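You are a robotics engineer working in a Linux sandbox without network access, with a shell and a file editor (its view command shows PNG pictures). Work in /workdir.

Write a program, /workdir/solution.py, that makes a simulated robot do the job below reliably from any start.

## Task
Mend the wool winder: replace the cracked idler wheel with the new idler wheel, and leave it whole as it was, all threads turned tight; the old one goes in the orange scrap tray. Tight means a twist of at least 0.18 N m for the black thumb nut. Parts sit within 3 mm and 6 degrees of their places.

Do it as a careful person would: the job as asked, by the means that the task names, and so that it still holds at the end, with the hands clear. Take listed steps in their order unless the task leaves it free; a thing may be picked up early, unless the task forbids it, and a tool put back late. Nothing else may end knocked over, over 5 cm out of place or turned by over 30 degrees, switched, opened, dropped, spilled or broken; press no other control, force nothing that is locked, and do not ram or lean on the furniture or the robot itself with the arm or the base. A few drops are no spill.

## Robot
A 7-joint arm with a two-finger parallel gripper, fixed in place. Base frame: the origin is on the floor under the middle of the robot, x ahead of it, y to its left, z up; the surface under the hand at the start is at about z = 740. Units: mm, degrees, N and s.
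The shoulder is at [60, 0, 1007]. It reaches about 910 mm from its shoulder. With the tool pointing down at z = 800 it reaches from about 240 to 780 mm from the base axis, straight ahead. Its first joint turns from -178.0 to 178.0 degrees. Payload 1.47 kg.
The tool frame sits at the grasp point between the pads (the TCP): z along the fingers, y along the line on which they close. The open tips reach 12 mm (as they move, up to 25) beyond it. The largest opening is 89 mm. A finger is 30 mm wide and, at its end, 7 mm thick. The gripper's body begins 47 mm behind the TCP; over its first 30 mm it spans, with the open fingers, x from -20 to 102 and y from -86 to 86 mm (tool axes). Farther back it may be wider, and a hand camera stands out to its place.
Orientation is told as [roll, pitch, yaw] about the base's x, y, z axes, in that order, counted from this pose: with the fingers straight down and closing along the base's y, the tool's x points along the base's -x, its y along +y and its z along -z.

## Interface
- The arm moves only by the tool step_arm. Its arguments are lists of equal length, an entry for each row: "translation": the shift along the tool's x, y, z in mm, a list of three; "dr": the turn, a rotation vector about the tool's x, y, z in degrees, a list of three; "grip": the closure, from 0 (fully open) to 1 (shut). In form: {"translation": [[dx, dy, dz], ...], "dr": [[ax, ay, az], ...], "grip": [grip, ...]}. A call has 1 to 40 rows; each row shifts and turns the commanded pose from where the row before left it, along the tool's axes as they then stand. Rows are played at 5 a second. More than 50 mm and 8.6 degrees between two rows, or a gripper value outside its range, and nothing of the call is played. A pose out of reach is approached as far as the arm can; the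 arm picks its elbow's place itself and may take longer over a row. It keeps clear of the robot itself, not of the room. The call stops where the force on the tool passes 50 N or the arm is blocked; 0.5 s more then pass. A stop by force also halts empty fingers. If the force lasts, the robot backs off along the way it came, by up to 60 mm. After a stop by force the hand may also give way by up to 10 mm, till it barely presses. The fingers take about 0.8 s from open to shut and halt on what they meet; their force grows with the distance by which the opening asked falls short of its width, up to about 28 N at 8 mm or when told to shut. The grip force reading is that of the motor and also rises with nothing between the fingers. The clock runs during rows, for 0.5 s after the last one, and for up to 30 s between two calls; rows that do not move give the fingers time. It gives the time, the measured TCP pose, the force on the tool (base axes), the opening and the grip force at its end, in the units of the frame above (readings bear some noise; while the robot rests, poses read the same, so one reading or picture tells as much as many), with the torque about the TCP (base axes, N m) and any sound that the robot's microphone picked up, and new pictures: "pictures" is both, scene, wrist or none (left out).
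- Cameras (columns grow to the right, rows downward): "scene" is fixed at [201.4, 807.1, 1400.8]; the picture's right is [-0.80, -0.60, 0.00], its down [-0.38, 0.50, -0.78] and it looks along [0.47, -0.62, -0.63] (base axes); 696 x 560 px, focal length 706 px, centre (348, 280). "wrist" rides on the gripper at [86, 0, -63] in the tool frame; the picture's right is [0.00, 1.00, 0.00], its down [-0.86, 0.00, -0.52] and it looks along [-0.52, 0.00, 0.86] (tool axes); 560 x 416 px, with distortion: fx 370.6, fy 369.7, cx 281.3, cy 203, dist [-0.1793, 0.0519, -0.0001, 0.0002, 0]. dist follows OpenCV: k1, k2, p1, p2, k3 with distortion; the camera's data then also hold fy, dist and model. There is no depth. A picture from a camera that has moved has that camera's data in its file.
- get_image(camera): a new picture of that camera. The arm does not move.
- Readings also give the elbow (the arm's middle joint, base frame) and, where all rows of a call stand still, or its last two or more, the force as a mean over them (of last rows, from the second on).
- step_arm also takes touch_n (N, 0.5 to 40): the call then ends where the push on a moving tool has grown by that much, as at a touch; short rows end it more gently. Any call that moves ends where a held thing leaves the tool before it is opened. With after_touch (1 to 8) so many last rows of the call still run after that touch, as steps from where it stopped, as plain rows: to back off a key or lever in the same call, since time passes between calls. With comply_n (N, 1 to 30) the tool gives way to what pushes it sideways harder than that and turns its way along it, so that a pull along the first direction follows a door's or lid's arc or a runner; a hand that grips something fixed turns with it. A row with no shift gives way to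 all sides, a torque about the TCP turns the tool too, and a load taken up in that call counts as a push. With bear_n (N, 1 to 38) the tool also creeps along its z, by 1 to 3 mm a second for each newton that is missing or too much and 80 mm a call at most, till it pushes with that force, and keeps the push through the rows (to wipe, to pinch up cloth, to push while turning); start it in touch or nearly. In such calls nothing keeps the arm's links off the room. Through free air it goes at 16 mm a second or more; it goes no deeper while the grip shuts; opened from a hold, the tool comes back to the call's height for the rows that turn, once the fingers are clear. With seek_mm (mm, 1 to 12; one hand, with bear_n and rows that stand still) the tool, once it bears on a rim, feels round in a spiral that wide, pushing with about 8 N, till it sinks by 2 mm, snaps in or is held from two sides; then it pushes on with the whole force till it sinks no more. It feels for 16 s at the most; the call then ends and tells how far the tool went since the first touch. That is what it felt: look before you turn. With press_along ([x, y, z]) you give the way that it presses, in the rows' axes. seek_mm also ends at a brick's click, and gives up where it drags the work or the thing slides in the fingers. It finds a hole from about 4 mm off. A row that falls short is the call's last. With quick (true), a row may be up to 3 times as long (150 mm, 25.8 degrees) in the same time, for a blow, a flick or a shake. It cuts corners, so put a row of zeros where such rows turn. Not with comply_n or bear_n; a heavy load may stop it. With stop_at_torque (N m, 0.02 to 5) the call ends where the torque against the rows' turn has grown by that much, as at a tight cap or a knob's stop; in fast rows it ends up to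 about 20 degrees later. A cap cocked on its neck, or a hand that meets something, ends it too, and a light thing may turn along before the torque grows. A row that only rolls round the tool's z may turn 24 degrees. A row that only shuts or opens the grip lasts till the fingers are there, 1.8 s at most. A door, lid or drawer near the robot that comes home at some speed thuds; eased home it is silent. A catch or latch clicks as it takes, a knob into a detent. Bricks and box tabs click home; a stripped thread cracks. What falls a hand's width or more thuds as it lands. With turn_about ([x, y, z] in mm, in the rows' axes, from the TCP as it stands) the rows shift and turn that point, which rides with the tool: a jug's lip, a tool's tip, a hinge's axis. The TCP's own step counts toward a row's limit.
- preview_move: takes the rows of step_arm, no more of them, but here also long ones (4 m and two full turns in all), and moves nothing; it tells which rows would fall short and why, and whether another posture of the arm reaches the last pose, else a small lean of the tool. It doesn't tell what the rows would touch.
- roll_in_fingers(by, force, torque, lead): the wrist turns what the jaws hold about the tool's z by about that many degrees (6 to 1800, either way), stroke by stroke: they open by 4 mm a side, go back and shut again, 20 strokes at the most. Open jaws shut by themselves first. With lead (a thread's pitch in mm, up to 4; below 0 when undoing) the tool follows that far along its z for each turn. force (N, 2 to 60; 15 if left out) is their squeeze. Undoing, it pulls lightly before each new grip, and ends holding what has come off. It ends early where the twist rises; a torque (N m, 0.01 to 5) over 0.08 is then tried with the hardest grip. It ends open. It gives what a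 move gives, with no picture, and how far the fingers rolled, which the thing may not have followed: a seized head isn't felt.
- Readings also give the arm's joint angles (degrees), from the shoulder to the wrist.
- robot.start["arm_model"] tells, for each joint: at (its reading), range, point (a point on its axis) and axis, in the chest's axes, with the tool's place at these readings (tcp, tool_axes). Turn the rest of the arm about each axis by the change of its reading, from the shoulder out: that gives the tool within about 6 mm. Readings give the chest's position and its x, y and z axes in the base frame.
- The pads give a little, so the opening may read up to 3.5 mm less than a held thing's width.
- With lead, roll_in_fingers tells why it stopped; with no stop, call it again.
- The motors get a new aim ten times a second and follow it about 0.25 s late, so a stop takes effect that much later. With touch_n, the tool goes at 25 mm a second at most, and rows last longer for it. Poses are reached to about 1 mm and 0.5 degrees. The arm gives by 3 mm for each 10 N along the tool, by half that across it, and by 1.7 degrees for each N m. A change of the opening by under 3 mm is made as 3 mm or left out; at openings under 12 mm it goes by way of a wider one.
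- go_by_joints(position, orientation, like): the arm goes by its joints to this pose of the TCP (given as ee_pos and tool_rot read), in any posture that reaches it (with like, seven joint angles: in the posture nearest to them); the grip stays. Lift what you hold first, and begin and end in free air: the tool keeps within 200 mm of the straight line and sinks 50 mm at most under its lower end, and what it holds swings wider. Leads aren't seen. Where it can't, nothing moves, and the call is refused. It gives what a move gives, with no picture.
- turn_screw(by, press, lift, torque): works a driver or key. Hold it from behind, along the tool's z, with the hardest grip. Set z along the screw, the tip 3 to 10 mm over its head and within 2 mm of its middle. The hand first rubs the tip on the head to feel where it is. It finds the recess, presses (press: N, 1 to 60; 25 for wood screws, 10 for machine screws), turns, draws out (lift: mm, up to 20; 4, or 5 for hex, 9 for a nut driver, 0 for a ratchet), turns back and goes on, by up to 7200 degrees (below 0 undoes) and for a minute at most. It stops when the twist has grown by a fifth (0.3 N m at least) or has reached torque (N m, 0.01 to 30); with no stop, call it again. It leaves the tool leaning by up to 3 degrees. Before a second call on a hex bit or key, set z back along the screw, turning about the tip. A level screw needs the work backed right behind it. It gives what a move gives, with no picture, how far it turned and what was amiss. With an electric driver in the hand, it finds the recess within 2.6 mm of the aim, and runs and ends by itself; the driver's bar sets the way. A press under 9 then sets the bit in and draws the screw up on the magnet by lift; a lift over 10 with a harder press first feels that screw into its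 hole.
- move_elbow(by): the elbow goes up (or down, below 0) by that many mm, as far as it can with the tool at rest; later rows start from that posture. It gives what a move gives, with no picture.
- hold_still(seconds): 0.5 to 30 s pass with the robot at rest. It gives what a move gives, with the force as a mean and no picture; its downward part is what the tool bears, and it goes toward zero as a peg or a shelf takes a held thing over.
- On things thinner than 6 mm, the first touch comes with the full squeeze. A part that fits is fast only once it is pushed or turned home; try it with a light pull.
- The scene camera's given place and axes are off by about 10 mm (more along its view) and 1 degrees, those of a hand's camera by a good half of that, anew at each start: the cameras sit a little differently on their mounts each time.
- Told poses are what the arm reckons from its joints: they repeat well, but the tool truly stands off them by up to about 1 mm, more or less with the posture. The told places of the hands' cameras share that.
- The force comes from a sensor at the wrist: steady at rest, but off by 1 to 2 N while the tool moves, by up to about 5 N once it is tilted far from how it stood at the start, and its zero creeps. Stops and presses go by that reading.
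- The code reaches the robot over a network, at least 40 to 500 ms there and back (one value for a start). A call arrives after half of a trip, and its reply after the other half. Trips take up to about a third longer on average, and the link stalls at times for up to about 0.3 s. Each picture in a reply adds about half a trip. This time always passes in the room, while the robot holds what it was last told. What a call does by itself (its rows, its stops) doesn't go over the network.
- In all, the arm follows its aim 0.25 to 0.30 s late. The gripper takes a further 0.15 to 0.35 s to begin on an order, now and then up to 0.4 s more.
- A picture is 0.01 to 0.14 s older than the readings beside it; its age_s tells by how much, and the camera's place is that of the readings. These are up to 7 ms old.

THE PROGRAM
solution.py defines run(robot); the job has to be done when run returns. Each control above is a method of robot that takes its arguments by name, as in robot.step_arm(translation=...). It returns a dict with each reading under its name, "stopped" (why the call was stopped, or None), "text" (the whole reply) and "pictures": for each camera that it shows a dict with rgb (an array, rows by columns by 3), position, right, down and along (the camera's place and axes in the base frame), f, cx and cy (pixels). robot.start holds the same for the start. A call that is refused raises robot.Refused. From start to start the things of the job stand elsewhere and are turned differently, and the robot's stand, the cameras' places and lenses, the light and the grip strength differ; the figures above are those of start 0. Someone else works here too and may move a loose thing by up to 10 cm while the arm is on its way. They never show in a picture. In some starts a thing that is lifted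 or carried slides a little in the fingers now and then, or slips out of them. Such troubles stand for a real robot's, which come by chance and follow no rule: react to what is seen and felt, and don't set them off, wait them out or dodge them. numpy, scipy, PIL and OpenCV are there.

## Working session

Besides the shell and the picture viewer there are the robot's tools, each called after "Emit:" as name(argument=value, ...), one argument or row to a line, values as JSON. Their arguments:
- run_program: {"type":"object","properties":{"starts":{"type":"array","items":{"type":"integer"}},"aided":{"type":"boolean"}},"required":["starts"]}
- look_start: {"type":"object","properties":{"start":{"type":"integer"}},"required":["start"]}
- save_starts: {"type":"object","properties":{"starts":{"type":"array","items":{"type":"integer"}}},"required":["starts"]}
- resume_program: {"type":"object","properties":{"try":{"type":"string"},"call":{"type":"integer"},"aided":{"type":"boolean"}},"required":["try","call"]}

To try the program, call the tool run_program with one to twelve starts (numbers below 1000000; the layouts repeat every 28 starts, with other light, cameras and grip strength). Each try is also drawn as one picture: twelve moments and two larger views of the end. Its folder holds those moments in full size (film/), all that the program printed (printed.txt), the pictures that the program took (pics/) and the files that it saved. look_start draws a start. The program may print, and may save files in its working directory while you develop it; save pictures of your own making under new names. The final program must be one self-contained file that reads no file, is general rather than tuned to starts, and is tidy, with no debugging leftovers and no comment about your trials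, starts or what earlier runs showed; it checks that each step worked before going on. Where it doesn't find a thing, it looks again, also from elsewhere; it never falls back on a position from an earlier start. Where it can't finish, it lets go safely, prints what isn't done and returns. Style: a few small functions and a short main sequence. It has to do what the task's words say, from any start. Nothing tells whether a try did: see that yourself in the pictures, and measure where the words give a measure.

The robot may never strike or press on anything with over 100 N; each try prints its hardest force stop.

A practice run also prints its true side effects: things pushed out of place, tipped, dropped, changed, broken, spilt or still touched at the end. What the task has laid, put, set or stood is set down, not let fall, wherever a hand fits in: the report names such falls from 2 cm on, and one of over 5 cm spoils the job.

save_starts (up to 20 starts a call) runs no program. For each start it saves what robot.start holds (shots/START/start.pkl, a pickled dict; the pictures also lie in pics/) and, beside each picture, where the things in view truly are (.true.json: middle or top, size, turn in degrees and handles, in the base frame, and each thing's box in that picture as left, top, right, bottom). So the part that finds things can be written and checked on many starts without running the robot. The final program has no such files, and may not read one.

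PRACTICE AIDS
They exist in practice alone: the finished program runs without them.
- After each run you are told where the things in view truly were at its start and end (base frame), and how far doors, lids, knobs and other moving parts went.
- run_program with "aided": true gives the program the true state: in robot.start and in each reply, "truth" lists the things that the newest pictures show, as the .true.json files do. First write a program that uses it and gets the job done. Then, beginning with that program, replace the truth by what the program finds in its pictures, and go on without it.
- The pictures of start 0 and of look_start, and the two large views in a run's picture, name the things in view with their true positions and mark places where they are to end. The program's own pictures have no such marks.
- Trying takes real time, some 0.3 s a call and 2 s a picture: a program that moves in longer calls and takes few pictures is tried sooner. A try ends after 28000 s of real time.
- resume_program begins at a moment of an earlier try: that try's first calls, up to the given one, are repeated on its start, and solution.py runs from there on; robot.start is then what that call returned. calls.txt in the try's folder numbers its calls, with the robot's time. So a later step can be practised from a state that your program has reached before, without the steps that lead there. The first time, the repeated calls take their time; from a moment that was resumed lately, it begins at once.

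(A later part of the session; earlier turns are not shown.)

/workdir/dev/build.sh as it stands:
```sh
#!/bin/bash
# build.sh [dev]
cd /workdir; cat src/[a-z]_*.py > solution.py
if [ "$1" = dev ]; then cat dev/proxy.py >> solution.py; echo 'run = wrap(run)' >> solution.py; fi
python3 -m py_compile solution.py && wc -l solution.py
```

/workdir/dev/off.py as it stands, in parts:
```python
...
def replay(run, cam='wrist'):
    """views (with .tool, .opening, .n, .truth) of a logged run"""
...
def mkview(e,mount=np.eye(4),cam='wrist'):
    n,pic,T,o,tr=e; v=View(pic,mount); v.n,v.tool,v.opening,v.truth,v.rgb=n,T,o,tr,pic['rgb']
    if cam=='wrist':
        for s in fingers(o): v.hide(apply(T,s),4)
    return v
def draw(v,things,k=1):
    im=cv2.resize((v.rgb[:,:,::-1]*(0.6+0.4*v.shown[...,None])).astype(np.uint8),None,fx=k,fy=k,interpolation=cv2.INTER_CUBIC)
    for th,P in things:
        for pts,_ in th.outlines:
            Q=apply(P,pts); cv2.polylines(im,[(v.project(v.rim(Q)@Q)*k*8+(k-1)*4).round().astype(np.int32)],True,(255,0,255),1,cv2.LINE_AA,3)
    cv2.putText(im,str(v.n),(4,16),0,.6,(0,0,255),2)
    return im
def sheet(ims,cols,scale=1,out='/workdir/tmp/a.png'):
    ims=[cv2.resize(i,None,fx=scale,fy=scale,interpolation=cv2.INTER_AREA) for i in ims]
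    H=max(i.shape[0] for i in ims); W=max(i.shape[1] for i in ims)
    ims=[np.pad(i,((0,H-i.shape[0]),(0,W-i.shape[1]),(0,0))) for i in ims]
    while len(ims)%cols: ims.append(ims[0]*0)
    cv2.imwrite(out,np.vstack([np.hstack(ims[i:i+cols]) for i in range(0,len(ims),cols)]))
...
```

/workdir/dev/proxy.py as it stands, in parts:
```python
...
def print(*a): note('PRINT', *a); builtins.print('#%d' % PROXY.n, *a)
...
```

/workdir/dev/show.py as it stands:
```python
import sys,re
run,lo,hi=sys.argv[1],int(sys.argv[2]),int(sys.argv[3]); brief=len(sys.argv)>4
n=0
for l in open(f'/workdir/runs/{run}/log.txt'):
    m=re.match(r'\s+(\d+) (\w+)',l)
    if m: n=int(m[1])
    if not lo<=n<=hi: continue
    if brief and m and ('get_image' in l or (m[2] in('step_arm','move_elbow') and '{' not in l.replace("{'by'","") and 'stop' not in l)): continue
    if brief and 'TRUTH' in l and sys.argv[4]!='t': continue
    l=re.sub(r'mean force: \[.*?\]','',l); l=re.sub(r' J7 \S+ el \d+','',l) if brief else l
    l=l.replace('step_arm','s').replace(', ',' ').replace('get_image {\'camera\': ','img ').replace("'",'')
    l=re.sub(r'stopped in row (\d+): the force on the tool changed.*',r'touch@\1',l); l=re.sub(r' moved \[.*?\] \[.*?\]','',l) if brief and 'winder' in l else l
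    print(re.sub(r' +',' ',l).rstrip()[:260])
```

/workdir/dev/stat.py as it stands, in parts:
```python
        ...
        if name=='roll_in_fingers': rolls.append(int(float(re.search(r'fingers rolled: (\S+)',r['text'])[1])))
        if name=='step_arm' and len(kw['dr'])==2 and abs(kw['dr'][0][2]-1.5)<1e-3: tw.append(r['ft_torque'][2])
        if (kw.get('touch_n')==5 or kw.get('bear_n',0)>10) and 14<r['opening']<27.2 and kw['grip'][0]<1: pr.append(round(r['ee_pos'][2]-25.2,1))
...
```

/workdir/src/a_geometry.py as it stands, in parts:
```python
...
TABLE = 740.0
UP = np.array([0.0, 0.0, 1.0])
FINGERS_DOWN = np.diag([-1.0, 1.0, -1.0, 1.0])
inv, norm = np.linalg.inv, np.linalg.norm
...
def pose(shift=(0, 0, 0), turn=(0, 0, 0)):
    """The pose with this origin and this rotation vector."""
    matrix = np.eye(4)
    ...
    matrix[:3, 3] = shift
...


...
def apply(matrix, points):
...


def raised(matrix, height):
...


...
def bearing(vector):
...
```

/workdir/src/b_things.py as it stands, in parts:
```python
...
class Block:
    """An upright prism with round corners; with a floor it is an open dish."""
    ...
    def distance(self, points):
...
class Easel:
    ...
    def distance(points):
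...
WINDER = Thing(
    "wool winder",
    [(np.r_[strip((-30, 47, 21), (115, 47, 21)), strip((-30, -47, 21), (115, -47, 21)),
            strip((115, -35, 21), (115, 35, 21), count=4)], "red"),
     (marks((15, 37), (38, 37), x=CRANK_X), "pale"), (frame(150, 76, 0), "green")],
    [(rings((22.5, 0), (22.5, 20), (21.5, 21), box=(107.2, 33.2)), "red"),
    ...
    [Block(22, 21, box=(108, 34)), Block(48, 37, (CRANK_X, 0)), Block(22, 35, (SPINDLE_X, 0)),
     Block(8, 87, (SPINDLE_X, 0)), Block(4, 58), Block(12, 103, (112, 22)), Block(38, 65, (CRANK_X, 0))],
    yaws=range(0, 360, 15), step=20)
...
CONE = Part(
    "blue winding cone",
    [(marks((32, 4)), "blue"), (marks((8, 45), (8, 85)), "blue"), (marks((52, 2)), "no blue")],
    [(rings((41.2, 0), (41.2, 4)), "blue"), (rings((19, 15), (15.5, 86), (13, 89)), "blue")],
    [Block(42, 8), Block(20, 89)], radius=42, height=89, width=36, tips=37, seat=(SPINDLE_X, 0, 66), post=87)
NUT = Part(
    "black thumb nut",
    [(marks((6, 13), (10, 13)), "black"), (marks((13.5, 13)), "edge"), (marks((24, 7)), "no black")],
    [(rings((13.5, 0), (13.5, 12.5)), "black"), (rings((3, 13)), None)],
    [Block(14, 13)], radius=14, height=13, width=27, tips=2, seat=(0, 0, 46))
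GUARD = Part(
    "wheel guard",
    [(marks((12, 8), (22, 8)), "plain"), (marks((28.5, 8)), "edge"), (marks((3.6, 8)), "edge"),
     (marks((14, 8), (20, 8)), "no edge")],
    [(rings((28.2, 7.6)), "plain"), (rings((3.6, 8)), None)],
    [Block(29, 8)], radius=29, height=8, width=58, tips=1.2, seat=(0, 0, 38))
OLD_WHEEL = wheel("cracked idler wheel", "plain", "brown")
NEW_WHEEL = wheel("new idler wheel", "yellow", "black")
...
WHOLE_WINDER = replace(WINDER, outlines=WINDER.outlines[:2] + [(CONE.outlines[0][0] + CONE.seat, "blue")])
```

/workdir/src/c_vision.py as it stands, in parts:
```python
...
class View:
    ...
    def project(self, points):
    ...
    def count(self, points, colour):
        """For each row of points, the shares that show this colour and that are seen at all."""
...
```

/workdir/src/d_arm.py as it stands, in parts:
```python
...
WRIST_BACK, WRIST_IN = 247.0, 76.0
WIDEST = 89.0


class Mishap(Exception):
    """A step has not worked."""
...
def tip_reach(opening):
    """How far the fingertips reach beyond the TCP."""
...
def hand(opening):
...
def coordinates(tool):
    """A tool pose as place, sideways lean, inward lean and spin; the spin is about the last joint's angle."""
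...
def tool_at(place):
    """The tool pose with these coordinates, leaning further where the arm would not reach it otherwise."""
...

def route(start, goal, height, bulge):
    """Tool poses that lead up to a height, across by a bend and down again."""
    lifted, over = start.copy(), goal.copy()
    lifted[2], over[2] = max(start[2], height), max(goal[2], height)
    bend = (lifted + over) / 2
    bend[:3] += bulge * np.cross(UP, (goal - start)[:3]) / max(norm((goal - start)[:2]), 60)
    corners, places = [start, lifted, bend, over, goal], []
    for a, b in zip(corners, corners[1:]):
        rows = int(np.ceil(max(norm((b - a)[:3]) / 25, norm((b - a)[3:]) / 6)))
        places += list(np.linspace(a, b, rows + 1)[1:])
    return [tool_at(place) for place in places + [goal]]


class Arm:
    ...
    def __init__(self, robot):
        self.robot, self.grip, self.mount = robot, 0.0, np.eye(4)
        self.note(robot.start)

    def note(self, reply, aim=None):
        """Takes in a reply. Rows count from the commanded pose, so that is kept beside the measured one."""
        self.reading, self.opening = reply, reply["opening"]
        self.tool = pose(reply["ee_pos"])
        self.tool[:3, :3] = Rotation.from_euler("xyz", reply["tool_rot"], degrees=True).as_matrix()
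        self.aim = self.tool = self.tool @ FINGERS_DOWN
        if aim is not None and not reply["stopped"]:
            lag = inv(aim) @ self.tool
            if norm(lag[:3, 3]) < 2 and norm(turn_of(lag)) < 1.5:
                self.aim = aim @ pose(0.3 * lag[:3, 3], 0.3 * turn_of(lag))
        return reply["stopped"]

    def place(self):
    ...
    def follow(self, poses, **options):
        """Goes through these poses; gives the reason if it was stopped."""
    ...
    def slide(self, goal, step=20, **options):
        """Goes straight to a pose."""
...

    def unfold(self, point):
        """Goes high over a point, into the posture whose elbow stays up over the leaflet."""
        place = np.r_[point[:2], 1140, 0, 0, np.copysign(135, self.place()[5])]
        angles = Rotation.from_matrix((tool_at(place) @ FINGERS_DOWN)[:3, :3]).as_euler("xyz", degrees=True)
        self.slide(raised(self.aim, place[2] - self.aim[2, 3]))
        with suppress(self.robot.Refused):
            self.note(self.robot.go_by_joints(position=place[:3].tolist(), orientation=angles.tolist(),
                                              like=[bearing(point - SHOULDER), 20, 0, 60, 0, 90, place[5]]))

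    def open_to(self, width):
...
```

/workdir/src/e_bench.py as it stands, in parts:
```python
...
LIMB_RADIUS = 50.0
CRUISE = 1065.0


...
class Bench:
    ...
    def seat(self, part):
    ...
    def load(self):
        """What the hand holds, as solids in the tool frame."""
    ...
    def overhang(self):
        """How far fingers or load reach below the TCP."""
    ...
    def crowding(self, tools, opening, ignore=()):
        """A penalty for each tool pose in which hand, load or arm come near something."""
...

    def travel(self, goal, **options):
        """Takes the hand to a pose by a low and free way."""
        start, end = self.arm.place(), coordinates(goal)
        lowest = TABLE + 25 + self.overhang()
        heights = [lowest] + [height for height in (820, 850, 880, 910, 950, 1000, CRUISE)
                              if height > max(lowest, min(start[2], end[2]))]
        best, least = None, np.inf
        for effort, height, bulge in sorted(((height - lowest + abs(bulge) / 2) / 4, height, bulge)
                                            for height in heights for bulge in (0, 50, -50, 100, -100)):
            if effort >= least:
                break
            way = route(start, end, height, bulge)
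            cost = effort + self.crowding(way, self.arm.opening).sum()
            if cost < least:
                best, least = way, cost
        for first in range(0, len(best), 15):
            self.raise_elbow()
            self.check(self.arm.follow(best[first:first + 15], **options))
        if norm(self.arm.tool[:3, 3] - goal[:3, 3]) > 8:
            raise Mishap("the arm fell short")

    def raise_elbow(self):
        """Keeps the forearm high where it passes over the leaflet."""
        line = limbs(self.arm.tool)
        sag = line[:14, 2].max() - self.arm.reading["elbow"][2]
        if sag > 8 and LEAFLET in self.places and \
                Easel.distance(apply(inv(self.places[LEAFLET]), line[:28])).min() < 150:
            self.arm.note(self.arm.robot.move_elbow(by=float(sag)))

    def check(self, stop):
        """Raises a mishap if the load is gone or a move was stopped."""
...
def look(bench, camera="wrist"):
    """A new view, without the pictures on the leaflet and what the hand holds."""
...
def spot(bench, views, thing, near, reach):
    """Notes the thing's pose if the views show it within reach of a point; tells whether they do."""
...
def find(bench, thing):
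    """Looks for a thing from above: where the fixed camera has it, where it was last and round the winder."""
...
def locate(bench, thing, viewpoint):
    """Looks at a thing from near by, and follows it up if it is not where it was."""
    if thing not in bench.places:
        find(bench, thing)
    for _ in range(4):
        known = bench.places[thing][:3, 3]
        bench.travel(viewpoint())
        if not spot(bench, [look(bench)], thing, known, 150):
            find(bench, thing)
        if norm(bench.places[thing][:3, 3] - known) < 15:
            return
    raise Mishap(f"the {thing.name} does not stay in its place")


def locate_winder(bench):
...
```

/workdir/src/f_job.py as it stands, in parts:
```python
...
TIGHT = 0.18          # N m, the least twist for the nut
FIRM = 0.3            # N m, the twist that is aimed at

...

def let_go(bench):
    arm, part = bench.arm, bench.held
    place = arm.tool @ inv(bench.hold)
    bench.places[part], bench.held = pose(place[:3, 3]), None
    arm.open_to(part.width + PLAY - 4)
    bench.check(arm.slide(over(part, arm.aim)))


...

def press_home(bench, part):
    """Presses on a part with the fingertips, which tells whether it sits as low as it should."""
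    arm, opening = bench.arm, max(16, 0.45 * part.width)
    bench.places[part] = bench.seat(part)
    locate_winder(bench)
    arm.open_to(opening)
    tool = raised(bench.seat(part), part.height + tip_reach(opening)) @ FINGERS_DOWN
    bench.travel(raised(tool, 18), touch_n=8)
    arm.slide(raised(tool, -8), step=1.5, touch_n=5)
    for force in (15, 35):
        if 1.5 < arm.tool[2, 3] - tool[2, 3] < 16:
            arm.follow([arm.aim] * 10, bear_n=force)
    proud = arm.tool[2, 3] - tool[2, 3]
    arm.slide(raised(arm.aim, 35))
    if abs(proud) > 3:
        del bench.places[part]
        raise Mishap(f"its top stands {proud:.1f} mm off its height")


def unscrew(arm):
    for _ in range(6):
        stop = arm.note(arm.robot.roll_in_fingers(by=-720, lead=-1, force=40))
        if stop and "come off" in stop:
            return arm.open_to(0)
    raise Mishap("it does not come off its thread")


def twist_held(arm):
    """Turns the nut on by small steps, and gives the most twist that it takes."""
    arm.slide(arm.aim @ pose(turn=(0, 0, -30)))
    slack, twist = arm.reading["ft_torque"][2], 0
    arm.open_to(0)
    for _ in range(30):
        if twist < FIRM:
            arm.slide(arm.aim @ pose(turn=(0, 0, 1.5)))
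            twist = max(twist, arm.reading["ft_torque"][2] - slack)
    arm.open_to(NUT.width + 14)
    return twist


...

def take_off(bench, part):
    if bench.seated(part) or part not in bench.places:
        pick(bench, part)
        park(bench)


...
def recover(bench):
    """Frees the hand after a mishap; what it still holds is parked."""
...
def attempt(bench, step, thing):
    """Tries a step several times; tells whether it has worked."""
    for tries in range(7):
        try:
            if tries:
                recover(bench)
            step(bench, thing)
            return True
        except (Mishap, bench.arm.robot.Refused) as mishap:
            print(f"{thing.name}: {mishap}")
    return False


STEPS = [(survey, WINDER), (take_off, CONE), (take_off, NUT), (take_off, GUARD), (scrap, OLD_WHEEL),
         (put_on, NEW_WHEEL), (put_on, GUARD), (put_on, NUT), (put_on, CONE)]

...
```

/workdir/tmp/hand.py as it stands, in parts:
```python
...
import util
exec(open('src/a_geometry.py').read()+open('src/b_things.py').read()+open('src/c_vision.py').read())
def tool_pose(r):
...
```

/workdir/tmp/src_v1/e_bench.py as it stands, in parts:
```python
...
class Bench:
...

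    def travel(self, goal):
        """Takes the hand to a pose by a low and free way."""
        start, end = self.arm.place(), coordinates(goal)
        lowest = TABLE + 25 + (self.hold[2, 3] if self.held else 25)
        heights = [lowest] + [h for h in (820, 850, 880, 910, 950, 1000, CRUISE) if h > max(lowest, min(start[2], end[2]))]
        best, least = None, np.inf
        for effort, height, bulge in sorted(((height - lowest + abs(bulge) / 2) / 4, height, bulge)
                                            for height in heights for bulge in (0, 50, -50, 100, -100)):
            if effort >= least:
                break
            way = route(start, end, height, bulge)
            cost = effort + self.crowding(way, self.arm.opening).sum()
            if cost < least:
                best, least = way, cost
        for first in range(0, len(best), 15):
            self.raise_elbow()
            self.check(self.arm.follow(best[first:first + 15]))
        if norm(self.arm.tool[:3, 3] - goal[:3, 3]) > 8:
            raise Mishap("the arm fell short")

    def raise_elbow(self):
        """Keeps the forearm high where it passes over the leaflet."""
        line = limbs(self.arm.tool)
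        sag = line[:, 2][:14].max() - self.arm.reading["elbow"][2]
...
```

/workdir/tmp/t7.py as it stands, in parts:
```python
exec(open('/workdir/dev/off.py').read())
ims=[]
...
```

View /workdir/runs/016_start46/film.png

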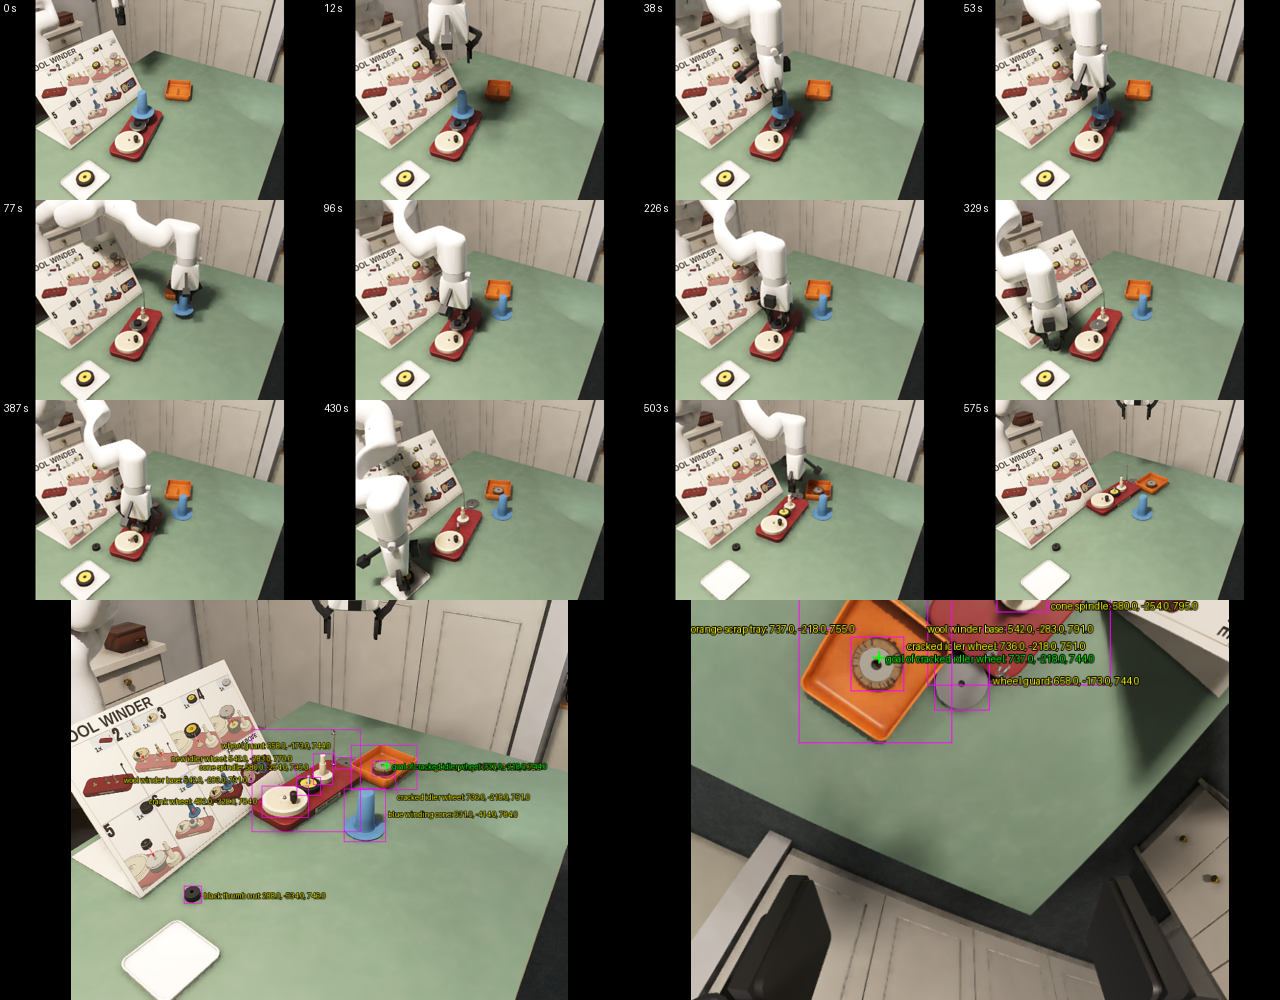

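```bash
cd /workdir && cat dev/off.py; python3 - <<'E'
import pickle,numpy as np
src=''.join(open(f'src/{f}').read() for f in sorted(__import__('os').listdir('src')) if f.endswith('.py'))
exec(src)
np.set_printoptions(precision=1,suppress=True,linewidth=200)
log=pickle.load(open('runs/016_start46/log.pkl','rb'))
def tool(r):
    T=pose(r['ee_pos']); T[:3,:3]=Rotation.from_euler('xyz',r['tool_rot'],degrees=True).as_matrix(); return T@FINGERS_DOWN
W=pose((440.7,-491.4,740),(0,0,58.8))
T=tool(log[123][2]); kw=log[124][1]
for t,d in zip(kw['translation'],kw['dr']):
    T=T@pose(t,d); L=inv(W)@T
    g=min(b.distance(apply(L,hand(24))).min() for b in WINDER.blocks)
    print(T[:3,3],L[:3,3],round(bearing(L[:3,0])),round(g,1))
E
```

```text
import sys,time,pickle,glob; sys.path.insert(0,'/workdir/dev')
for f in sorted(glob.glob('/workdir/src/[a-e]_*.py')): exec(compile(open(f).read(),f,'exec'))
np.set_printoptions(precision=1,suppress=True,linewidth=200)
def replay(run, cam='wrist'):
    """views (with .tool, .opening, .n, .truth) of a logged run"""
    log=pickle.load(open(f'/workdir/runs/{run}/log.pkl','rb')); out=[]; truth={}
    for n,e in enumerate(log):
        r=e[-1]
        for t in r.get('truth',[]) or []: truth[t['name']]=t
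        if 'ee_pos' in r:
            T=pose(r['ee_pos']); T[:3,:3]=Rotation.from_euler('xyz',r['tool_rot'],degrees=True).as_matrix(); T=T@FINGERS_DOWN; o=r['opening']
        if cam in r.get('pictures',{}) and n:
            out.append((n,r['pictures'][cam],T,o,dict(truth)))
    return out,truth
def mkview(e,mount=np.eye(4),cam='wrist'):
    n,pic,T,o,tr=e; v=View(pic,mount); v.n,v.tool,v.opening,v.truth,v.rgb=n,T,o,tr,pic['rgb']
    if cam=='wrist':
        for s in fingers(o): v.hide(apply(T,s),4)
    return v
def draw(v,things,k=1):
    im=cv2.resize((v.rgb[:,:,::-1]*(0.6+0.4*v.shown[...,None])).astype(np.uint8),None,fx=k,fy=k,interpolation=cv2.INTER_CUBIC)
    for th,P in things:
        for pts,_ in th.outlines:
            Q=apply(P,pts); cv2.polylines(im,[(v.project(v.rim(Q)@Q)*k*8+(k-1)*4).round().astype(np.int32)],True,(255,0,255),1,cv2.LINE_AA,3)
    cv2.putText(im,str(v.n),(4,16),0,.6,(0,0,255),2)
    return im
def sheet(ims,cols,scale=1,out='/workdir/tmp/a.png'):
    ims=[cv2.resize(i,None,fx=scale,fy=scale,interpolation=cv2.INTER_AREA) for i in ims]
    H=max(i.shape[0] for i in ims); W=max(i.shape[1] for i in ims)
    ims=[np.pad(i,((0,H-i.shape[0]),(0,W-i.shape[1]),(0,0))) for i in ims]
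    while len(ims)%cols: ims.append(ims[0]*0)
    cv2.imwrite(out,np.vstack([np.hstack(ims[i:i+cols]) for i in range(0,len(ims),cols)]))
def err(P,t):
    c=t.get('centre',t.get('top')); return np.r_[P[:2,3]-c[:2],wrapped(bearing(P[:,0])-t['yaw'])]
THINGS={t.name:t for t in (WINDER,TRAY,DISH,LEAFLET,CONE,NUT,GUARD,OLD_WHEEL,NEW_WHEEL)}
def fitsheet(run,pred=lambda f:True,cols=6,scale=.56,lo=0,hi=1e9):
    E={e[0]:e for e in replay(run)[0]}; ims=[]
    for f in pickle.load(open(f'/workdir/runs/{run}/fits.pkl','rb')):
        n,vs,name,guess,P,sh,spread,mount=f
        if len(vs)==1 and pred(f) and lo<=n<=hi and vs[0] in E:
            im=draw(mkview(E[vs[0]],mount),[(THINGS[name],P)]); cv2.putText(im,'%s %.2f'%(name[-12:],sh),(60,16),0,.6,(0,0,255),2); ims.append(im)
    sheet(ims,cols,scale); return len(ims)
[ 441.1 -491.5  859.3] [  0.1  -0.4 119.3] 180 28.2
[ 441.1 -491.5  880. ] [  0.1  -0.4 140. ] 180 39.0
[ 451.9 -470.5  880. ] [ 23.7   1.2 140. ] -176 28.4
[ 462.7 -449.6  880. ] [ 47.2   2.9 140. ] -173 27.9
[ 473.5 -428.6  880. ] [ 70.7   4.5 140. ] -169 20.8
[ 484.3 -407.6  880. ] [ 94.2   6.2 140. ] -165 11.8
[ 495.  -386.6  880. ] [117.8   7.8 140. ] -161 11.9
[ 505.8 -365.7  880. ] [141.3   9.4 140. ] -157 11.9
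[ 516.6 -344.7  880. ] [164.8  11.1 140. ] -153 22.3
[ 527.4 -323.7  880. ] [188.4  12.7 140. ] -149 43.4
[ 527.4 -323.7  862.5] [188.4  12.7 122.5] -149 39.2
[ 527.4 -323.7  845. ] [188.4  12.7 105. ] -149 36.2
[ 527.4 -323.7  827.6] [188.4  12.7  87.6] -149 33.8
[ 527.4 -323.7  827.6] [188.4  12.7  87.6] -149 33.8
```

```bash
cd /workdir && cat > tmp/t8.py <<'E'
exec(open('/workdir/dev/off.py').read())
E,truth=replay('016_start46','scene')
print([e[0] for e in E])
E2,_=replay('016_start46')
fits=pickle.load(open('runs/016_start46/fits.pkl','rb'))
mount=fits[-1][-1]
W=pose((440.5,-491.5,740),(0,0,58.9))
ims=[]
for e in E2:
    if e[0]>123: break
    v=mkview(e,mount); P=v.project(apply(W,[(112,22,103)]))[0]
    if 30<P[0]<530 and 30<P[1]<390:
        im=np.ascontiguousarray(v.rgb[:,:,::-1])
        for z,c in ((21,(255,0,0)),(103,(255,0,255)),(120,(0,255,255))):
            p=v.project(apply(W,[(112,22,z)]))[0]; cv2.circle(im,tuple(int(x) for x in p),3,c,1)
        x,y=int(P[0]),int(P[1]); im=np.pad(im,((150,150),(150,150),(0,0)))[y+50:y+250,x+50:x+250]
        im=cv2.resize(im,None,fx=1.6,fy=1.6,interpolation=cv2.INTER_CUBIC); cv2.putText(im,str(e[0]),(4,16),0,.6,(0,0,255),2); ims.append(im)
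print(len(ims)); sheet(ims[:12],4)
E
python3 tmp/t8.py; ls runs/016_start46/film
```

```text
[1]
7
00_0s.png
01_12s.png
02_38s.png
03_53s.png
04_77s.png
05_96s.png
06_226s.png
07_329s.png
08_387s.png
09_430s.png
10_503s.png
11_575s.png
```

View /workdir/tmp/a.png

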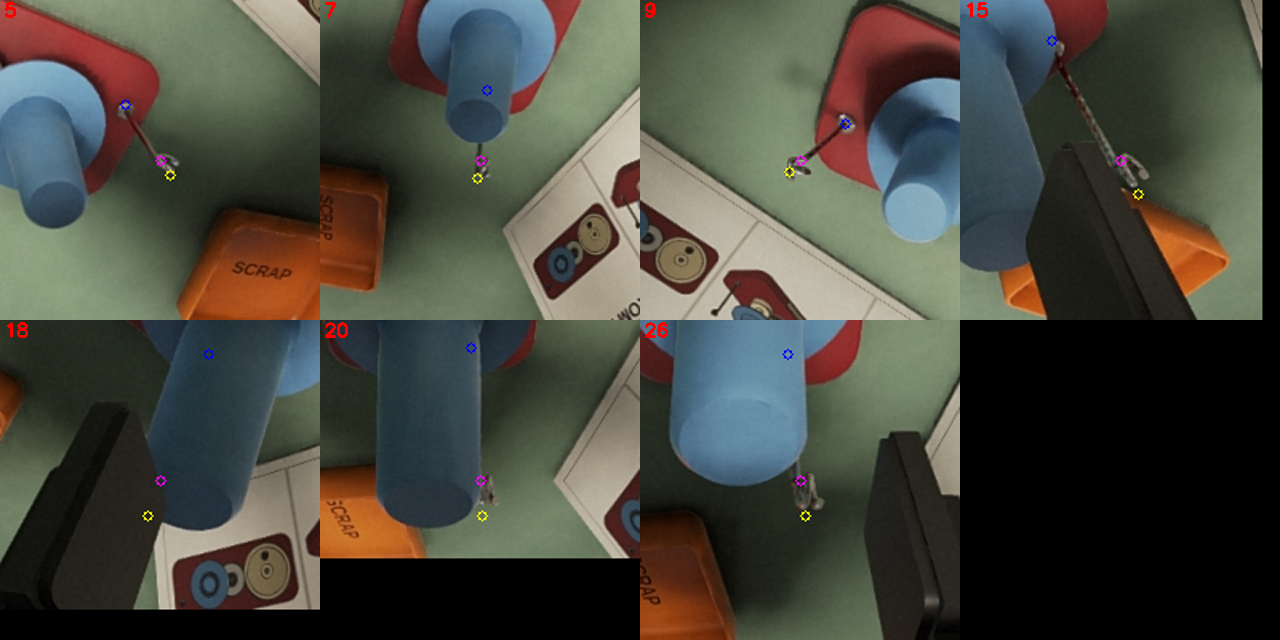

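```bash
cd /workdir && for r in 012 014 016; do python3 dev/trouble.py $r | grep -v "SLIDE" | cut -c1-220; done | head -90
```

```text
012_start40
012_start41
012_start42
012_start43
012_start44
012_start45
012_start46
012_start47
   #79 DROP black thumb nut [325. 457. 796.] by [ -1.  -8. -50.] tilt 180 hand 23 away
012_start48
012_start49
012_start50
   #136 MOVED blue winding cone [742. 146. 784.] by [59. 64.  0.] tilt 0 hand 152 away
012_start51
014_start46
014_start47
014_start52
014_start53
   #32 DROP blue winding cone [512. 279. 788.] by [-1. -2. -4.] tilt 0 hand 44 away
014_start54
014_start55
014_start56
   #72 MOVED blue winding cone [540. 297. 784.] by [-60.  77.   0.] tilt 0 hand 174 away
014_start57
   #152 DROP black thumb nut [545. 292. 761.] by [  8. -10. -15.] tilt 0 hand 84 away
014_start58
014_start59
014_start60
014_start61
   #132 MOVED black thumb nut [563. 231. 746.] by [-52.  11.   0.] tilt 0 hand 115 away
016_start46
   #124 MOVED wool winder base [ 440. -492.  791.] by [24. 67.  0.] tilt 0 hand 201 away
   #124 MOVED new idler wheel [ 440. -492.  770.] by [24. 68.  0.] tilt 0 hand 211 away
   #124 MOVED wheel guard [ 525. -324.  744.] by [23. 35.  0.] tilt 0 hand 135 away
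   #134 MOVED wool winder base [ 464. -425.  791.] by [11. 11.  0.] tilt 0 hand 158 away
   #134 MOVED new idler wheel [ 464. -424.  770.] by [11. 10.  0.] tilt 0 hand 163 away
   #134 MOVED wheel guard [ 548. -289.  744.] by [ 9. 12.  0.] tilt 0 hand 83 away
   #144 MOVED wool winder base [ 475. -414.  791.] by [ 5. 35.  0.] tilt 0 hand 159 away
   #144 MOVED new idler wheel [ 475. -414.  770.] by [ 5. 35.  0.] tilt 0 hand 166 away
   #144 MOVED wheel guard [ 557. -277.  744.] by [20. 26.  0.] tilt 0 hand 87 away
   #146 MOVED wool winder base [ 480. -379.  791.] by [19. 27.  0.] tilt 0 hand 160 away
   #146 MOVED new idler wheel [ 480. -379.  770.] by [19. 27.  0.] tilt 0 hand 166 away
   #146 MOVED wheel guard [ 577. -251.  744.] by [22. 22.  0.] tilt 0 hand 83 away
   #146 MOVED cracked idler wheel [ 662. -262.  751.] by [23. 17.  0.] tilt 0 hand 117 away
   #146 MOVED orange scrap tray [ 663. -262.  755.] by [23. 17.  0.] tilt 0 hand 115 away
   #148 MOVED wool winder base [ 499. -352.  791.] by [22. 40.  0.] tilt 0 hand 163 away
   #148 MOVED new idler wheel [ 499. -352.  770.] by [22. 40.  0.] tilt 0 hand 169 away
   #148 MOVED wheel guard [ 599. -229.  744.] by [30. 33.  0.] tilt 0 hand 83 away
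   #148 MOVED cracked idler wheel [ 685. -245.  751.] by [29. 15.  0.] tilt 0 hand 117 away
   #148 MOVED orange scrap tray [ 686. -245.  755.] by [29. 15.  0.] tilt 0 hand 115 away
   #150 MOVED wool winder base [ 521. -312.  791.] by [21. 29.  0.] tilt 0 hand 160 away
   #150 MOVED new idler wheel [ 521. -312.  770.] by [21. 29.  0.] tilt 0 hand 166 away
   #150 MOVED wheel guard [ 629. -196.  744.] by [29. 22.  0.] tilt 0 hand 87 away
   #150 MOVED cracked idler wheel [ 714. -230.  751.] by [22. 12.  0.] tilt 0 hand 122 away
   #150 MOVED orange scrap tray [ 715. -230.  755.] by [22. 11.  0.] tilt 0 hand 120 away
016_start47
   #240 MOVED wheel guard [276. 490. 744.] by [-75. -55.   0.] tilt 0 hand 35 away
016_start53
016_start56
016_start61
016_start62
016_start63
016_start64
016_start65
   #211 DROP blue winding cone [689. 237. 854.] by [ 2.  2. -3.] tilt 1 hand 19 away
016_start66
   #136 MOVED wheel guard [566. 194. 744.] by [-98.  16.   0.] tilt 0 hand 35 away
   #186 DROP black thumb nut [505. 388. 761.] by [  9.  -5. -15.] tilt 0 hand 92 away
016_start67
   #191 DROP blue winding cone [525. 203. 855.] by [ 1.  2. -4.] tilt 0 hand 17 away
016_start68
```

```bash
cd /workdir && cat > tmp/t9.py <<'E'
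exec(open('/workdir/dev/off.py').read())
run='016_start47'
E={e[0]:e for e in replay(run)[0]}; ims=[]
fits=pickle.load(open(f'runs/{run}/fits.pkl','rb'))
sel=[f for f in fits if f[2]=='wool winder' and len(f[1])==1]
pick=[sel[0],sel[2]]+[f for f in sel if 595<f[0]<604][:3]
for f in pick:
    n,vs,name,guess,P,sh,spread,mount=f
    im=draw(mkview(E[vs[0]],mount),[(WHOLE_WINDER if n<200 else WINDER,P)]); cv2.putText(im,'%.2f'%sh,(60,16),0,.6,(0,0,255),2); ims.append(im)
sheet(ims,3,.8)
E
python3 tmp/t9.py; python3 dev/show.py 016_start47 585 606 b | cut -c1-200 | head -24
```

```text
 fit blue winding cone 1 0.83 [727. 177.3 740. ] moved [0.9 0.6 0. ] [0. 0. 0.] err [ 2. 1.3 -0. ] z 0.0 tilt 0.0/0
 fit blue winding cone 1 0.00 [548.3 370.1 806. ] moved [-0. 0. 0.] [0. 0. 0.] err [-176.7 194.1 0. ] z 66.0 tilt 0.0/0
 SPOT blue winding cone True like 0.82 err [ 2. 1.3 -0. ] z 0.0 tilt 0.0/0
 588 s 3 {touch_n: 8} t 3124.8 p [727.2 178.0 863.8] r [0.1 0.1 105.2] F [-0.1 0.3 0.4] Tz -0.02 o 54.1
 fit blue winding cone 1 0.80 [726.9 176.9 740. ] moved [-0.1 -0.4 0. ] [0. 0. 0.] err [ 1.9 0.9 -0. ] z 0.0 tilt 0.0/0
 590 s 17 {touch_n: 5} t 3129.1 p [727.0 178.1 801.7] r [0.2 0.1 105.2] F [-0.6 0.3 0.6] Tz -0.02 o 54.1
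 fit wool winder 1 0.95 [573.3 328.8 740. ] err [1.3 1.8 0.6] z 0.0 tilt 0.0/0
 SPOT wool winder True like 0.50 err [1.3 1.8 0.6] z 0.0 tilt 0.0/0
 596 s 7 {touch_n: 8} t 3142.2 p [549.0 370.3 908.9] r [-0.2 -0.2 120.4] F [-0.4 0.3 0.0] Tz -0.02 o 35.5
 597 s 34 {touch_n: 4} t 3146.2 p [548.6 370.7 887.2] r [-0.2 -0.2 120.4] F [-0.1 0.3 0.1] Tz -0.02 o 35.5 touch@17
 598 s 3 {bear_n: 7 seek_mm: 3} t 3149.7 p [549.1 371.0 867.3] r [-0.1 -0.2 120.4] F [-0.6 0.1 0.7] Tz -0.02 o 36.0 ;the tool went since the first touch: [0.6 -0.2 -8.4];stopped in row 3: it sank and 
 fit wool winder 1 0.57 [572.8 328.4 740. ] err [0.8 1.4 0.9] z 0.0 tilt 0.0/0
 search wool winder 1 0.63 [642.2 215.4 740. ] err [ 70.2 -111.6 -178.3] z 0.0 tilt 0.0/0
 fit wool winder 1 0.27 [642.3 212.1 740. ] err [ 70.3 -114.9 -179.3] z 0.0 tilt 0.0/0
 fit wool winder 1 0.85 [649.2 200.6 740. ] err [ 77.2 -126.4 -179.1] z 0.0 tilt 0.0/0
 SPOT wool winder True like 0.58 err [ 77.2 -126.4 -179.1] z 0.0 tilt 0.0/0
```

View /workdir/tmp/a.png

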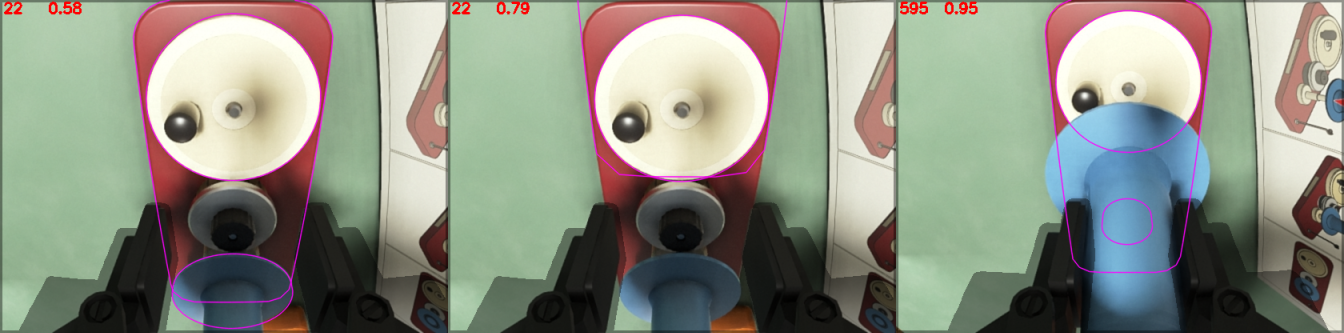

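```bash
cd /workdir && python3 - <<'E'
def sub(f,a,b,n=1):
    s=open(f).read(); assert s.count(a)>=1,(f,a); s=s.replace(a,b) if n==0 else s.replace(a,b,n); open(f,'w').write(s)
sub('src/b_things.py',"Block(12, 103, (112, 22))","Block(16, 122, (114, 22))")
sub('src/d_arm.py','''    """Tool poses that lead up to a height, across by a bend and down again."""
    lifted, over = start.copy(), goal.copy()
    lifted[2], over[2] = max(start[2], height), max(goal[2], height)
    bend = (lifted + over) / 2
    bend[:3] += bulge * np.cross(UP, (goal - start)[:3]) / max(norm((goal - start)[:2]), 60)
    corners, places = [start, lifted, bend, over, goal], []
    for a, b in zip(corners, corners[1:]):
        rows = int(np.ceil(max(norm((b - a)[:3]) / 25, norm((b - a)[3:]) / 6)))
        places += list(np.linspace(a, b, rows + 1)[1:])
    return [tool_at(place) for place in places + [goal]]
''','''    """Tool poses that lead to a height and across by a bend, and those that lead down from there."""
    lifted, over = start.copy(), goal.copy()
    lifted[2] = over[2] = height
    bend = (lifted + over) / 2
    bend[:3] += bulge * np.cross(UP, (goal - start)[:3]) / max(norm((goal - start)[:2]), 60)
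    return leg(start, lifted) + leg(lifted, bend) + leg(bend, over), leg(over, goal) + [tool_at(goal)]
''')
sub('src/d_arm.py','''def route(start, goal, height, bulge):''','''def leg(start, goal):
    rows = int(np.ceil(max(norm((goal - start)[:3]) / 25, norm((goal - start)[3:]) / 6)))
    return [tool_at(place) for place in np.linspace(start, goal, rows + 1)[1:]]


def route(start, goal, height, bulge=0):''')
sub('src/d_arm.py','''        self.robot, self.grip, self.mount = robot, 0.0, np.eye(4)
''','''        self.robot, self.grip = robot, 0.0
        self.mount, self.droop = np.eye(4), 0.0    # how camera and tool truly stand off their told poses
''')
sub('src/d_arm.py','''self.tool = pose(reply["ee_pos"])''','''self.tool = pose(reply["ee_pos"] - self.droop * UP)''')
s=open('src/e_bench.py').read()
a=s.index('    def travel('); b=s.index('    def raise_elbow(')
s=s[:a]+'''    def travel(self, goal):
        """Takes the hand to a pose by a free way; a load is carried low, and the way down is felt."""
        start, end = self.arm.place(), coordinates(goal)
        clearance = 25 if self.held else np.clip(norm((end - start)[:2]), 25, 135)
        lowest = max(start[2], end[2], TABLE + clearance + self.overhang())
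        best, least = None, np.inf
        for effort, rise, bulge in sorted(((rise + abs(bulge) / 2) / 4, rise, bulge)
                                          for rise in (0, 25, 50, 80, 120, 180, 250) if lowest + rise < 1150
                                          for bulge in (0, 50, -50, 100, -100)):
            if effort >= least:
                break
            across, down = route(start, end, lowest + rise, bulge)
            cost = effort + self.crowding(across + down, self.arm.opening).sum()
            if cost < least:
                best, least = (across, down), cost
        for poses, options in zip(best, ({}, {"touch_n": 8})):
            for first in range(0, len(poses), 15):
                self.raise_elbow()
                self.check(self.arm.follow(poses[first:first + 15], **options))
        if norm(self.arm.tool[:3, 3] - goal[:3, 3]) > 8:
            raise Mishap("the arm fell short")

'''+s[b:]
open('src/e_bench.py','w').write(s)
E
grep -n "route(\|travel(" src/*.py
```

```text
src/d_arm.py:81:def route(start, goal, height, bulge=0):
src/e_bench.py:80:    def travel(self, goal):
src/e_bench.py:91:            across, down = route(start, end, lowest + rise, bulge)
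src/e_bench.py:140:        bench.check(arm.follow(route(arm.place(), np.r_[(centre + aside)[:2], CRUISE, 0, 0, spin], CRUISE, 0)))
src/e_bench.py:151:            bench.travel(goal)
src/e_bench.py:208:        bench.travel(viewpoint())
src/f_job.py:26:    bench.travel(over(part, tool), touch_n=8)
src/f_job.py:68:    bench.travel(raised(tool, 25))
src/f_job.py:107:    bench.travel(raised(goal, depth + 20), touch_n=8)
src/f_job.py:125:    bench.travel(raised(tool, 18), touch_n=8)
src/f_job.py:231:        arm.follow(route(arm.place(), np.r_[arm.place()[:2], CRUISE, 0, 0, arm.place()[5]], CRUISE, 0))
```

```bash
cd /workdir && python3 - <<'E'
def sub(f,a,b,n=1):
    s=open(f).read(); assert s.count(a)>=1,(f,a); s=s.replace(a,b) if n==0 else s.replace(a,b,n); open(f,'w').write(s)
sub('src/e_bench.py','''                                          for rise in (0, 25, 50, 80, 120, 180, 250) if lowest + rise < 1150
''','''                                          for rise in (0, 25, 50, 80, 120, 180, 250)
''')
sub('src/e_bench.py',"CRUISE = 1065.0\n","")
sub('src/d_arm.py',"WIDEST = 89.0\n","WIDEST = 89.0         # opening of the fingers\nCRUISE = 1065.0       # height at which the hand is clear of everything\n")
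sub('src/d_arm.py','''    def unfold(self, point):''','''    def cruise(self, point, spin):
        """Goes high over a point, with the fingers down."""
        across, down = route(self.place(), np.r_[point[:2], CRUISE, 0, 0, spin], CRUISE)
        return self.follow(across + down)

    def unfold(self, point):''')
sub('src/e_bench.py',"bench.check(arm.follow(route(arm.place(), np.r_[(centre + aside)[:2], CRUISE, 0, 0, spin], CRUISE, 0)))","bench.check(arm.cruise(centre + aside, spin))")
sub('src/f_job.py',"arm.follow(route(arm.place(), np.r_[arm.place()[:2], CRUISE, 0, 0, arm.place()[5]], CRUISE, 0))","arm.cruise(arm.place(), arm.place()[5])")
sub('src/f_job.py',"bench.travel(over(part, tool), touch_n=8)","bench.travel(over(part, tool))")
sub('src/f_job.py',"bench.travel(raised(goal, depth + 20), touch_n=8)","bench.travel(raised(goal, depth + 20))")
sub('src/e_bench.py',"if not spot(bench, [look(bench)], thing, known, 150):","if not spot(bench, [look(bench)], thing, known, 60 if thing is WINDER else 150):")
s=open('src/f_job.py').read()
a=s.index('def press_home('); b=s.index('def unscrew(')
s=s[:a]+'''def press_home(bench, part):
    """Presses on a part on its post with the fingertips; gives by how much its top then stands too high."""
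    arm, opening = bench.arm, max(16, 0.45 * part.width)
    bench.places[part] = bench.seat(part)
    locate_winder(bench)
    arm.open_to(opening)
    tool = raised(bench.seat(part), part.height + tip_reach(opening)) @ FINGERS_DOWN
    bench.travel(raised(tool, 18))
    arm.slide(raised(tool, -8), step=1.5, touch_n=5)
    for force in (15, 35):
        if 1.2 < arm.tool[2, 3] - tool[2, 3] < 16:
            arm.follow([arm.aim] * 10, bear_n=force)
    proud = arm.tool[2, 3] - tool[2, 3]
    arm.slide(raised(arm.aim, 35))
    return proud


'''+s[b:]
s=s.replace('''def take_off(bench, part):''','''def gauge(bench, part):
    """Feels on a part that is still in its place how far the told heights are off."""
    proud = press_home(bench, part)
    if abs(proud) > 6:
        raise Mishap("its top is not where it should be")
    bench.arm.droop += proud
    bench.arm.note(bench.arm.reading)


def take_off(bench, part):''')
s=s.replace('''        let_go(bench)
    press_home(bench, part)
''','''        let_go(bench)
    proud = press_home(bench, part)
    if abs(proud) > 2.5:
        del bench.places[part]
        raise Mishap(f"its top stands {proud:.1f} mm off its height")
''')
s=s.replace('''            if tries:
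                recover(bench)
''','''            if tries:
                recover(bench)
            if tries > 1 and step is not survey:
                find(bench, WINDER)
''')
s=s.replace('''STEPS = [(survey, WINDER), (take_off, CONE), (take_off, NUT), (take_off, GUARD), (scrap, OLD_WHEEL),
         (put_on, NEW_WHEEL)''','''STEPS = [(survey, WINDER), (gauge, CONE), (take_off, CONE), (take_off, NUT), (take_off, GUARD),
         (scrap, OLD_WHEEL), (put_on, NEW_WHEEL)''')
open('src/f_job.py','w').write(s)
E
dev/build.sh dev; python3 dev/show.py 016_start47 200 262 b | grep -v "fit \|SPOT" | cut -c1-170 | head -40; python3 dev/stat.py 016 | cut -c1-420
```

```text
1143 solution.py
 202 s 24 {touch_n: 2.5} t 623.6 p [303.8 595.2 770.2] r [-0.1 40.0 -150.1] F [-1.1 -0.7 0.6] Tz 0.02 o 52.0 touch@20
 211 s 4 {touch_n: 8} t 636.8 p [305.9 596.5 787.0] r [0.2 0.1 -149.9] F [-0.7 -0.1 -0.1] Tz 0.01 o 70.0
 213 s 7 {touch_n: 5} t 639.1 p [305.8 596.7 764.8] r [-0.1 -0.3 -149.9] F [-0.7 -0.3 0.1] Tz 0.01 o 70.0
 220 s 5 {touch_n: 8} t 653.4 p [575.2 329.8 843.1] r [0.1 0.1 120.6] F [-0.8 -0.3 -0.1] Tz 0.01 o 52.0
 221 s 40 {touch_n: 4} t 659.8 p [575.2 330.0 804.1] r [0.1 0.1 120.6] F [-0.6 -0.4 0.6] Tz 0.01 o 52.0 touch@29
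 222 s 3 {bear_n: 7 seek_mm: 3} t 665.4 p [573.6 328.9 788.5] r [-0.5 -0.2 120.2] F [-0.1 -0.4 1.0] Tz 0.01 o 52.0 ;the tool went since the first touch: [-1.9 -1.0 -15.5]
 230 s 5 {touch_n: 8} t 677.1 p [575.0 330.0 819.8] r [0.3 -0.1 120.3] F [-0.6 -0.1 0.2] Tz 0.01 o 23.6
 231 s 19 {touch_n: 5} t 680.5 p [574.3 330.2 804.8] r [0.3 -0.1 120.3] F [-0.8 -0.3 1.2] Tz 0.01 o 23.6 touch@14
 232 s 10 {bear_n: 15} t 683.2 p [575.0 330.3 804.7] r [-0.1 0.1 120.6] F [-5.8 -3.0 15.4] Tz -0.07 o 22.8
 233 s 10 {bear_n: 35} t 684.7 p [577.2 331.3 805.0] r [0.2 -0.1 120.6] F [-1.8 -1.1 2.5] Tz 0.01 o 24.0 ;stopped in row 5: the held thing left the tool; the commanded po
STEP put_on wheel guard
 240 s 4 {touch_n: 8} t 697.7 p [276.4 492.6 779.1] r [-0.1 0.2 150.3] F [-0.7 -0.3 0.1] Tz 0.02 o 76.0
PRINT wheel guard: it was not between the fingers
 search wheel guard 1 0.76 [195.2 443.7 740. ] err [-5.8 8.7 -0. ] z 0.0 tilt 0.0/0
 search wool winder 4 0.82 [581.2 327.5 740. ] err [ 8.2 -0.5 0. ] z 0.0 tilt 0.0/0
 search wheel guard 4 0.96 [203.2 436.4 740. ] err [ 2.2 1.4 -0. ] z 0.0 tilt 0.0/0
 258 s 4 {touch_n: 8} t 731.8 p [201.3 435.5 779.1] r [0.0 0.2 29.9] F [-0.6 -0.6 0.2] Tz 0.02 o 76.0
 260 s 6 {touch_n: 5} t 733.9 p [201.7 436.0 762.8] r [0.0 0.2 29.9] F [-0.6 -0.2 0.1] Tz 0.01 o 76.0
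016_start46 rolls -2410 0 twist [] tops [778.4] seeks [] []
016_start47 rolls -12451 10761 twist [0.38, 0.39, 0.1, 0.1, 0.14, 0.18, 0.19, 0.19, 0.21, 0.21, 0.19, 0.15, 0.15, 0.09, 0.07, 0.19, 0.26, 0.25, 0.27, 0.32, 0.43, 0.28] tops [779.6, 779.5, 779.8, 789.0, 789.0, 802.3, 801.6, 802.1, 802.2, 802.0, 802.3, 802.2, 802.0, 802.3, 802.1, 802.2, 802.3, 802.2, 801.9] seeks [(222, 804, 788), (271, 803, 803), (359, 825, 819), (423, 826, 820), (499, 826, 820), (561, 826, 821), (598
016_start53 rolls -2160 2174 twist [0.36] tops [777.1, 786.2, 799.7, 895.1] seeks [(205, 872, 868)] []
016_start56 rolls -2160 2161 twist [0.43] tops [778.8, 778.6, 778.6, 788.0, 788.1, 788.1, 801.2, 801.0, 801.2, 896.6, 896.7, 896.5] seeks [(121, 802, 788), (174, 825, 820), (213, 872, 868)] []
016_start61 rolls -2160 2161 twist [0.46] tops [776.1, 785.2, 798.5, 894.0] seeks [(121, 802, 788)] []
016_start62 rolls -2160 2161 twist [0.49] tops [777.5, 786.7, 800.0, 895.6] seeks [] []
016_start63 rolls -2160 2161 twist [0.37] tops [776.9, 786.4, 799.4, 894.9] seeks [(191, 875, 868)] []
016_start64 rolls -2160 2127 twist [0.36] tops [777.0, 786.1, 799.6, 895.0] seeks [] []
016_start65 rolls -2160 2161 twist [0.16, 0.14, 0.06, 0.15, 0.23, 0.36] tops [777.0, 786.4, 799.6, 894.9] seeks [(210, 872, 872)] []
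016_start66 rolls -2160 2161 twist [0.46] tops [776.4, 785.9, 799.0, 894.4] seeks [(250, 872, 868)] []
016_start67 rolls -2160 2161 twist [0.42] tops [776.9, 786.3, 799.6, 895.0] seeks [(106, 803, 788), (190, 872, 872)] []
016_start68 rolls -2160 2161 twist [0.4] tops [777.4, 786.7, 799.8, 895.4] seeks [] []
```

```bash
cd /workdir && python3 - <<'E'
def sub(f,a,b,n=1):
    s=open(f).read(); assert s.count(a)>=1,(f,a); s=s.replace(a,b) if n==0 else s.replace(a,b,n); open(f,'w').write(s)
f='src/f_job.py'
sub(f,"def press_home(bench, part):","def press(bench, part, forces=()):")
sub(f,"    for force in (15, 35):\n","    for force in forces:\n")
sub(f,"    proud = press_home(bench, part)\n    if abs(proud) > 6","    proud = press(bench, part)\n    if abs(proud) > 6")
sub(f,"    proud = press_home(bench, part)\n","    proud = press(bench, part, forces=(15, 35))\n")
sub(f,"FIRM = 0.3            #","FIRM = 0.27           #")
sub(f,"for _ in range(30):\n        if twist < FIRM:\n            arm.slide(arm.aim @ pose(turn=(0, 0, 1.5)))","for _ in range(40):\n        if twist < FIRM:\n            arm.slide(arm.aim @ pose(turn=(0, 0, 1.2)))")
sub('dev/stat.py',"-1.5)<1e-3","-1.2)<1e-3")
E
dev/build.sh dev
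```

```text
1143 solution.py
```

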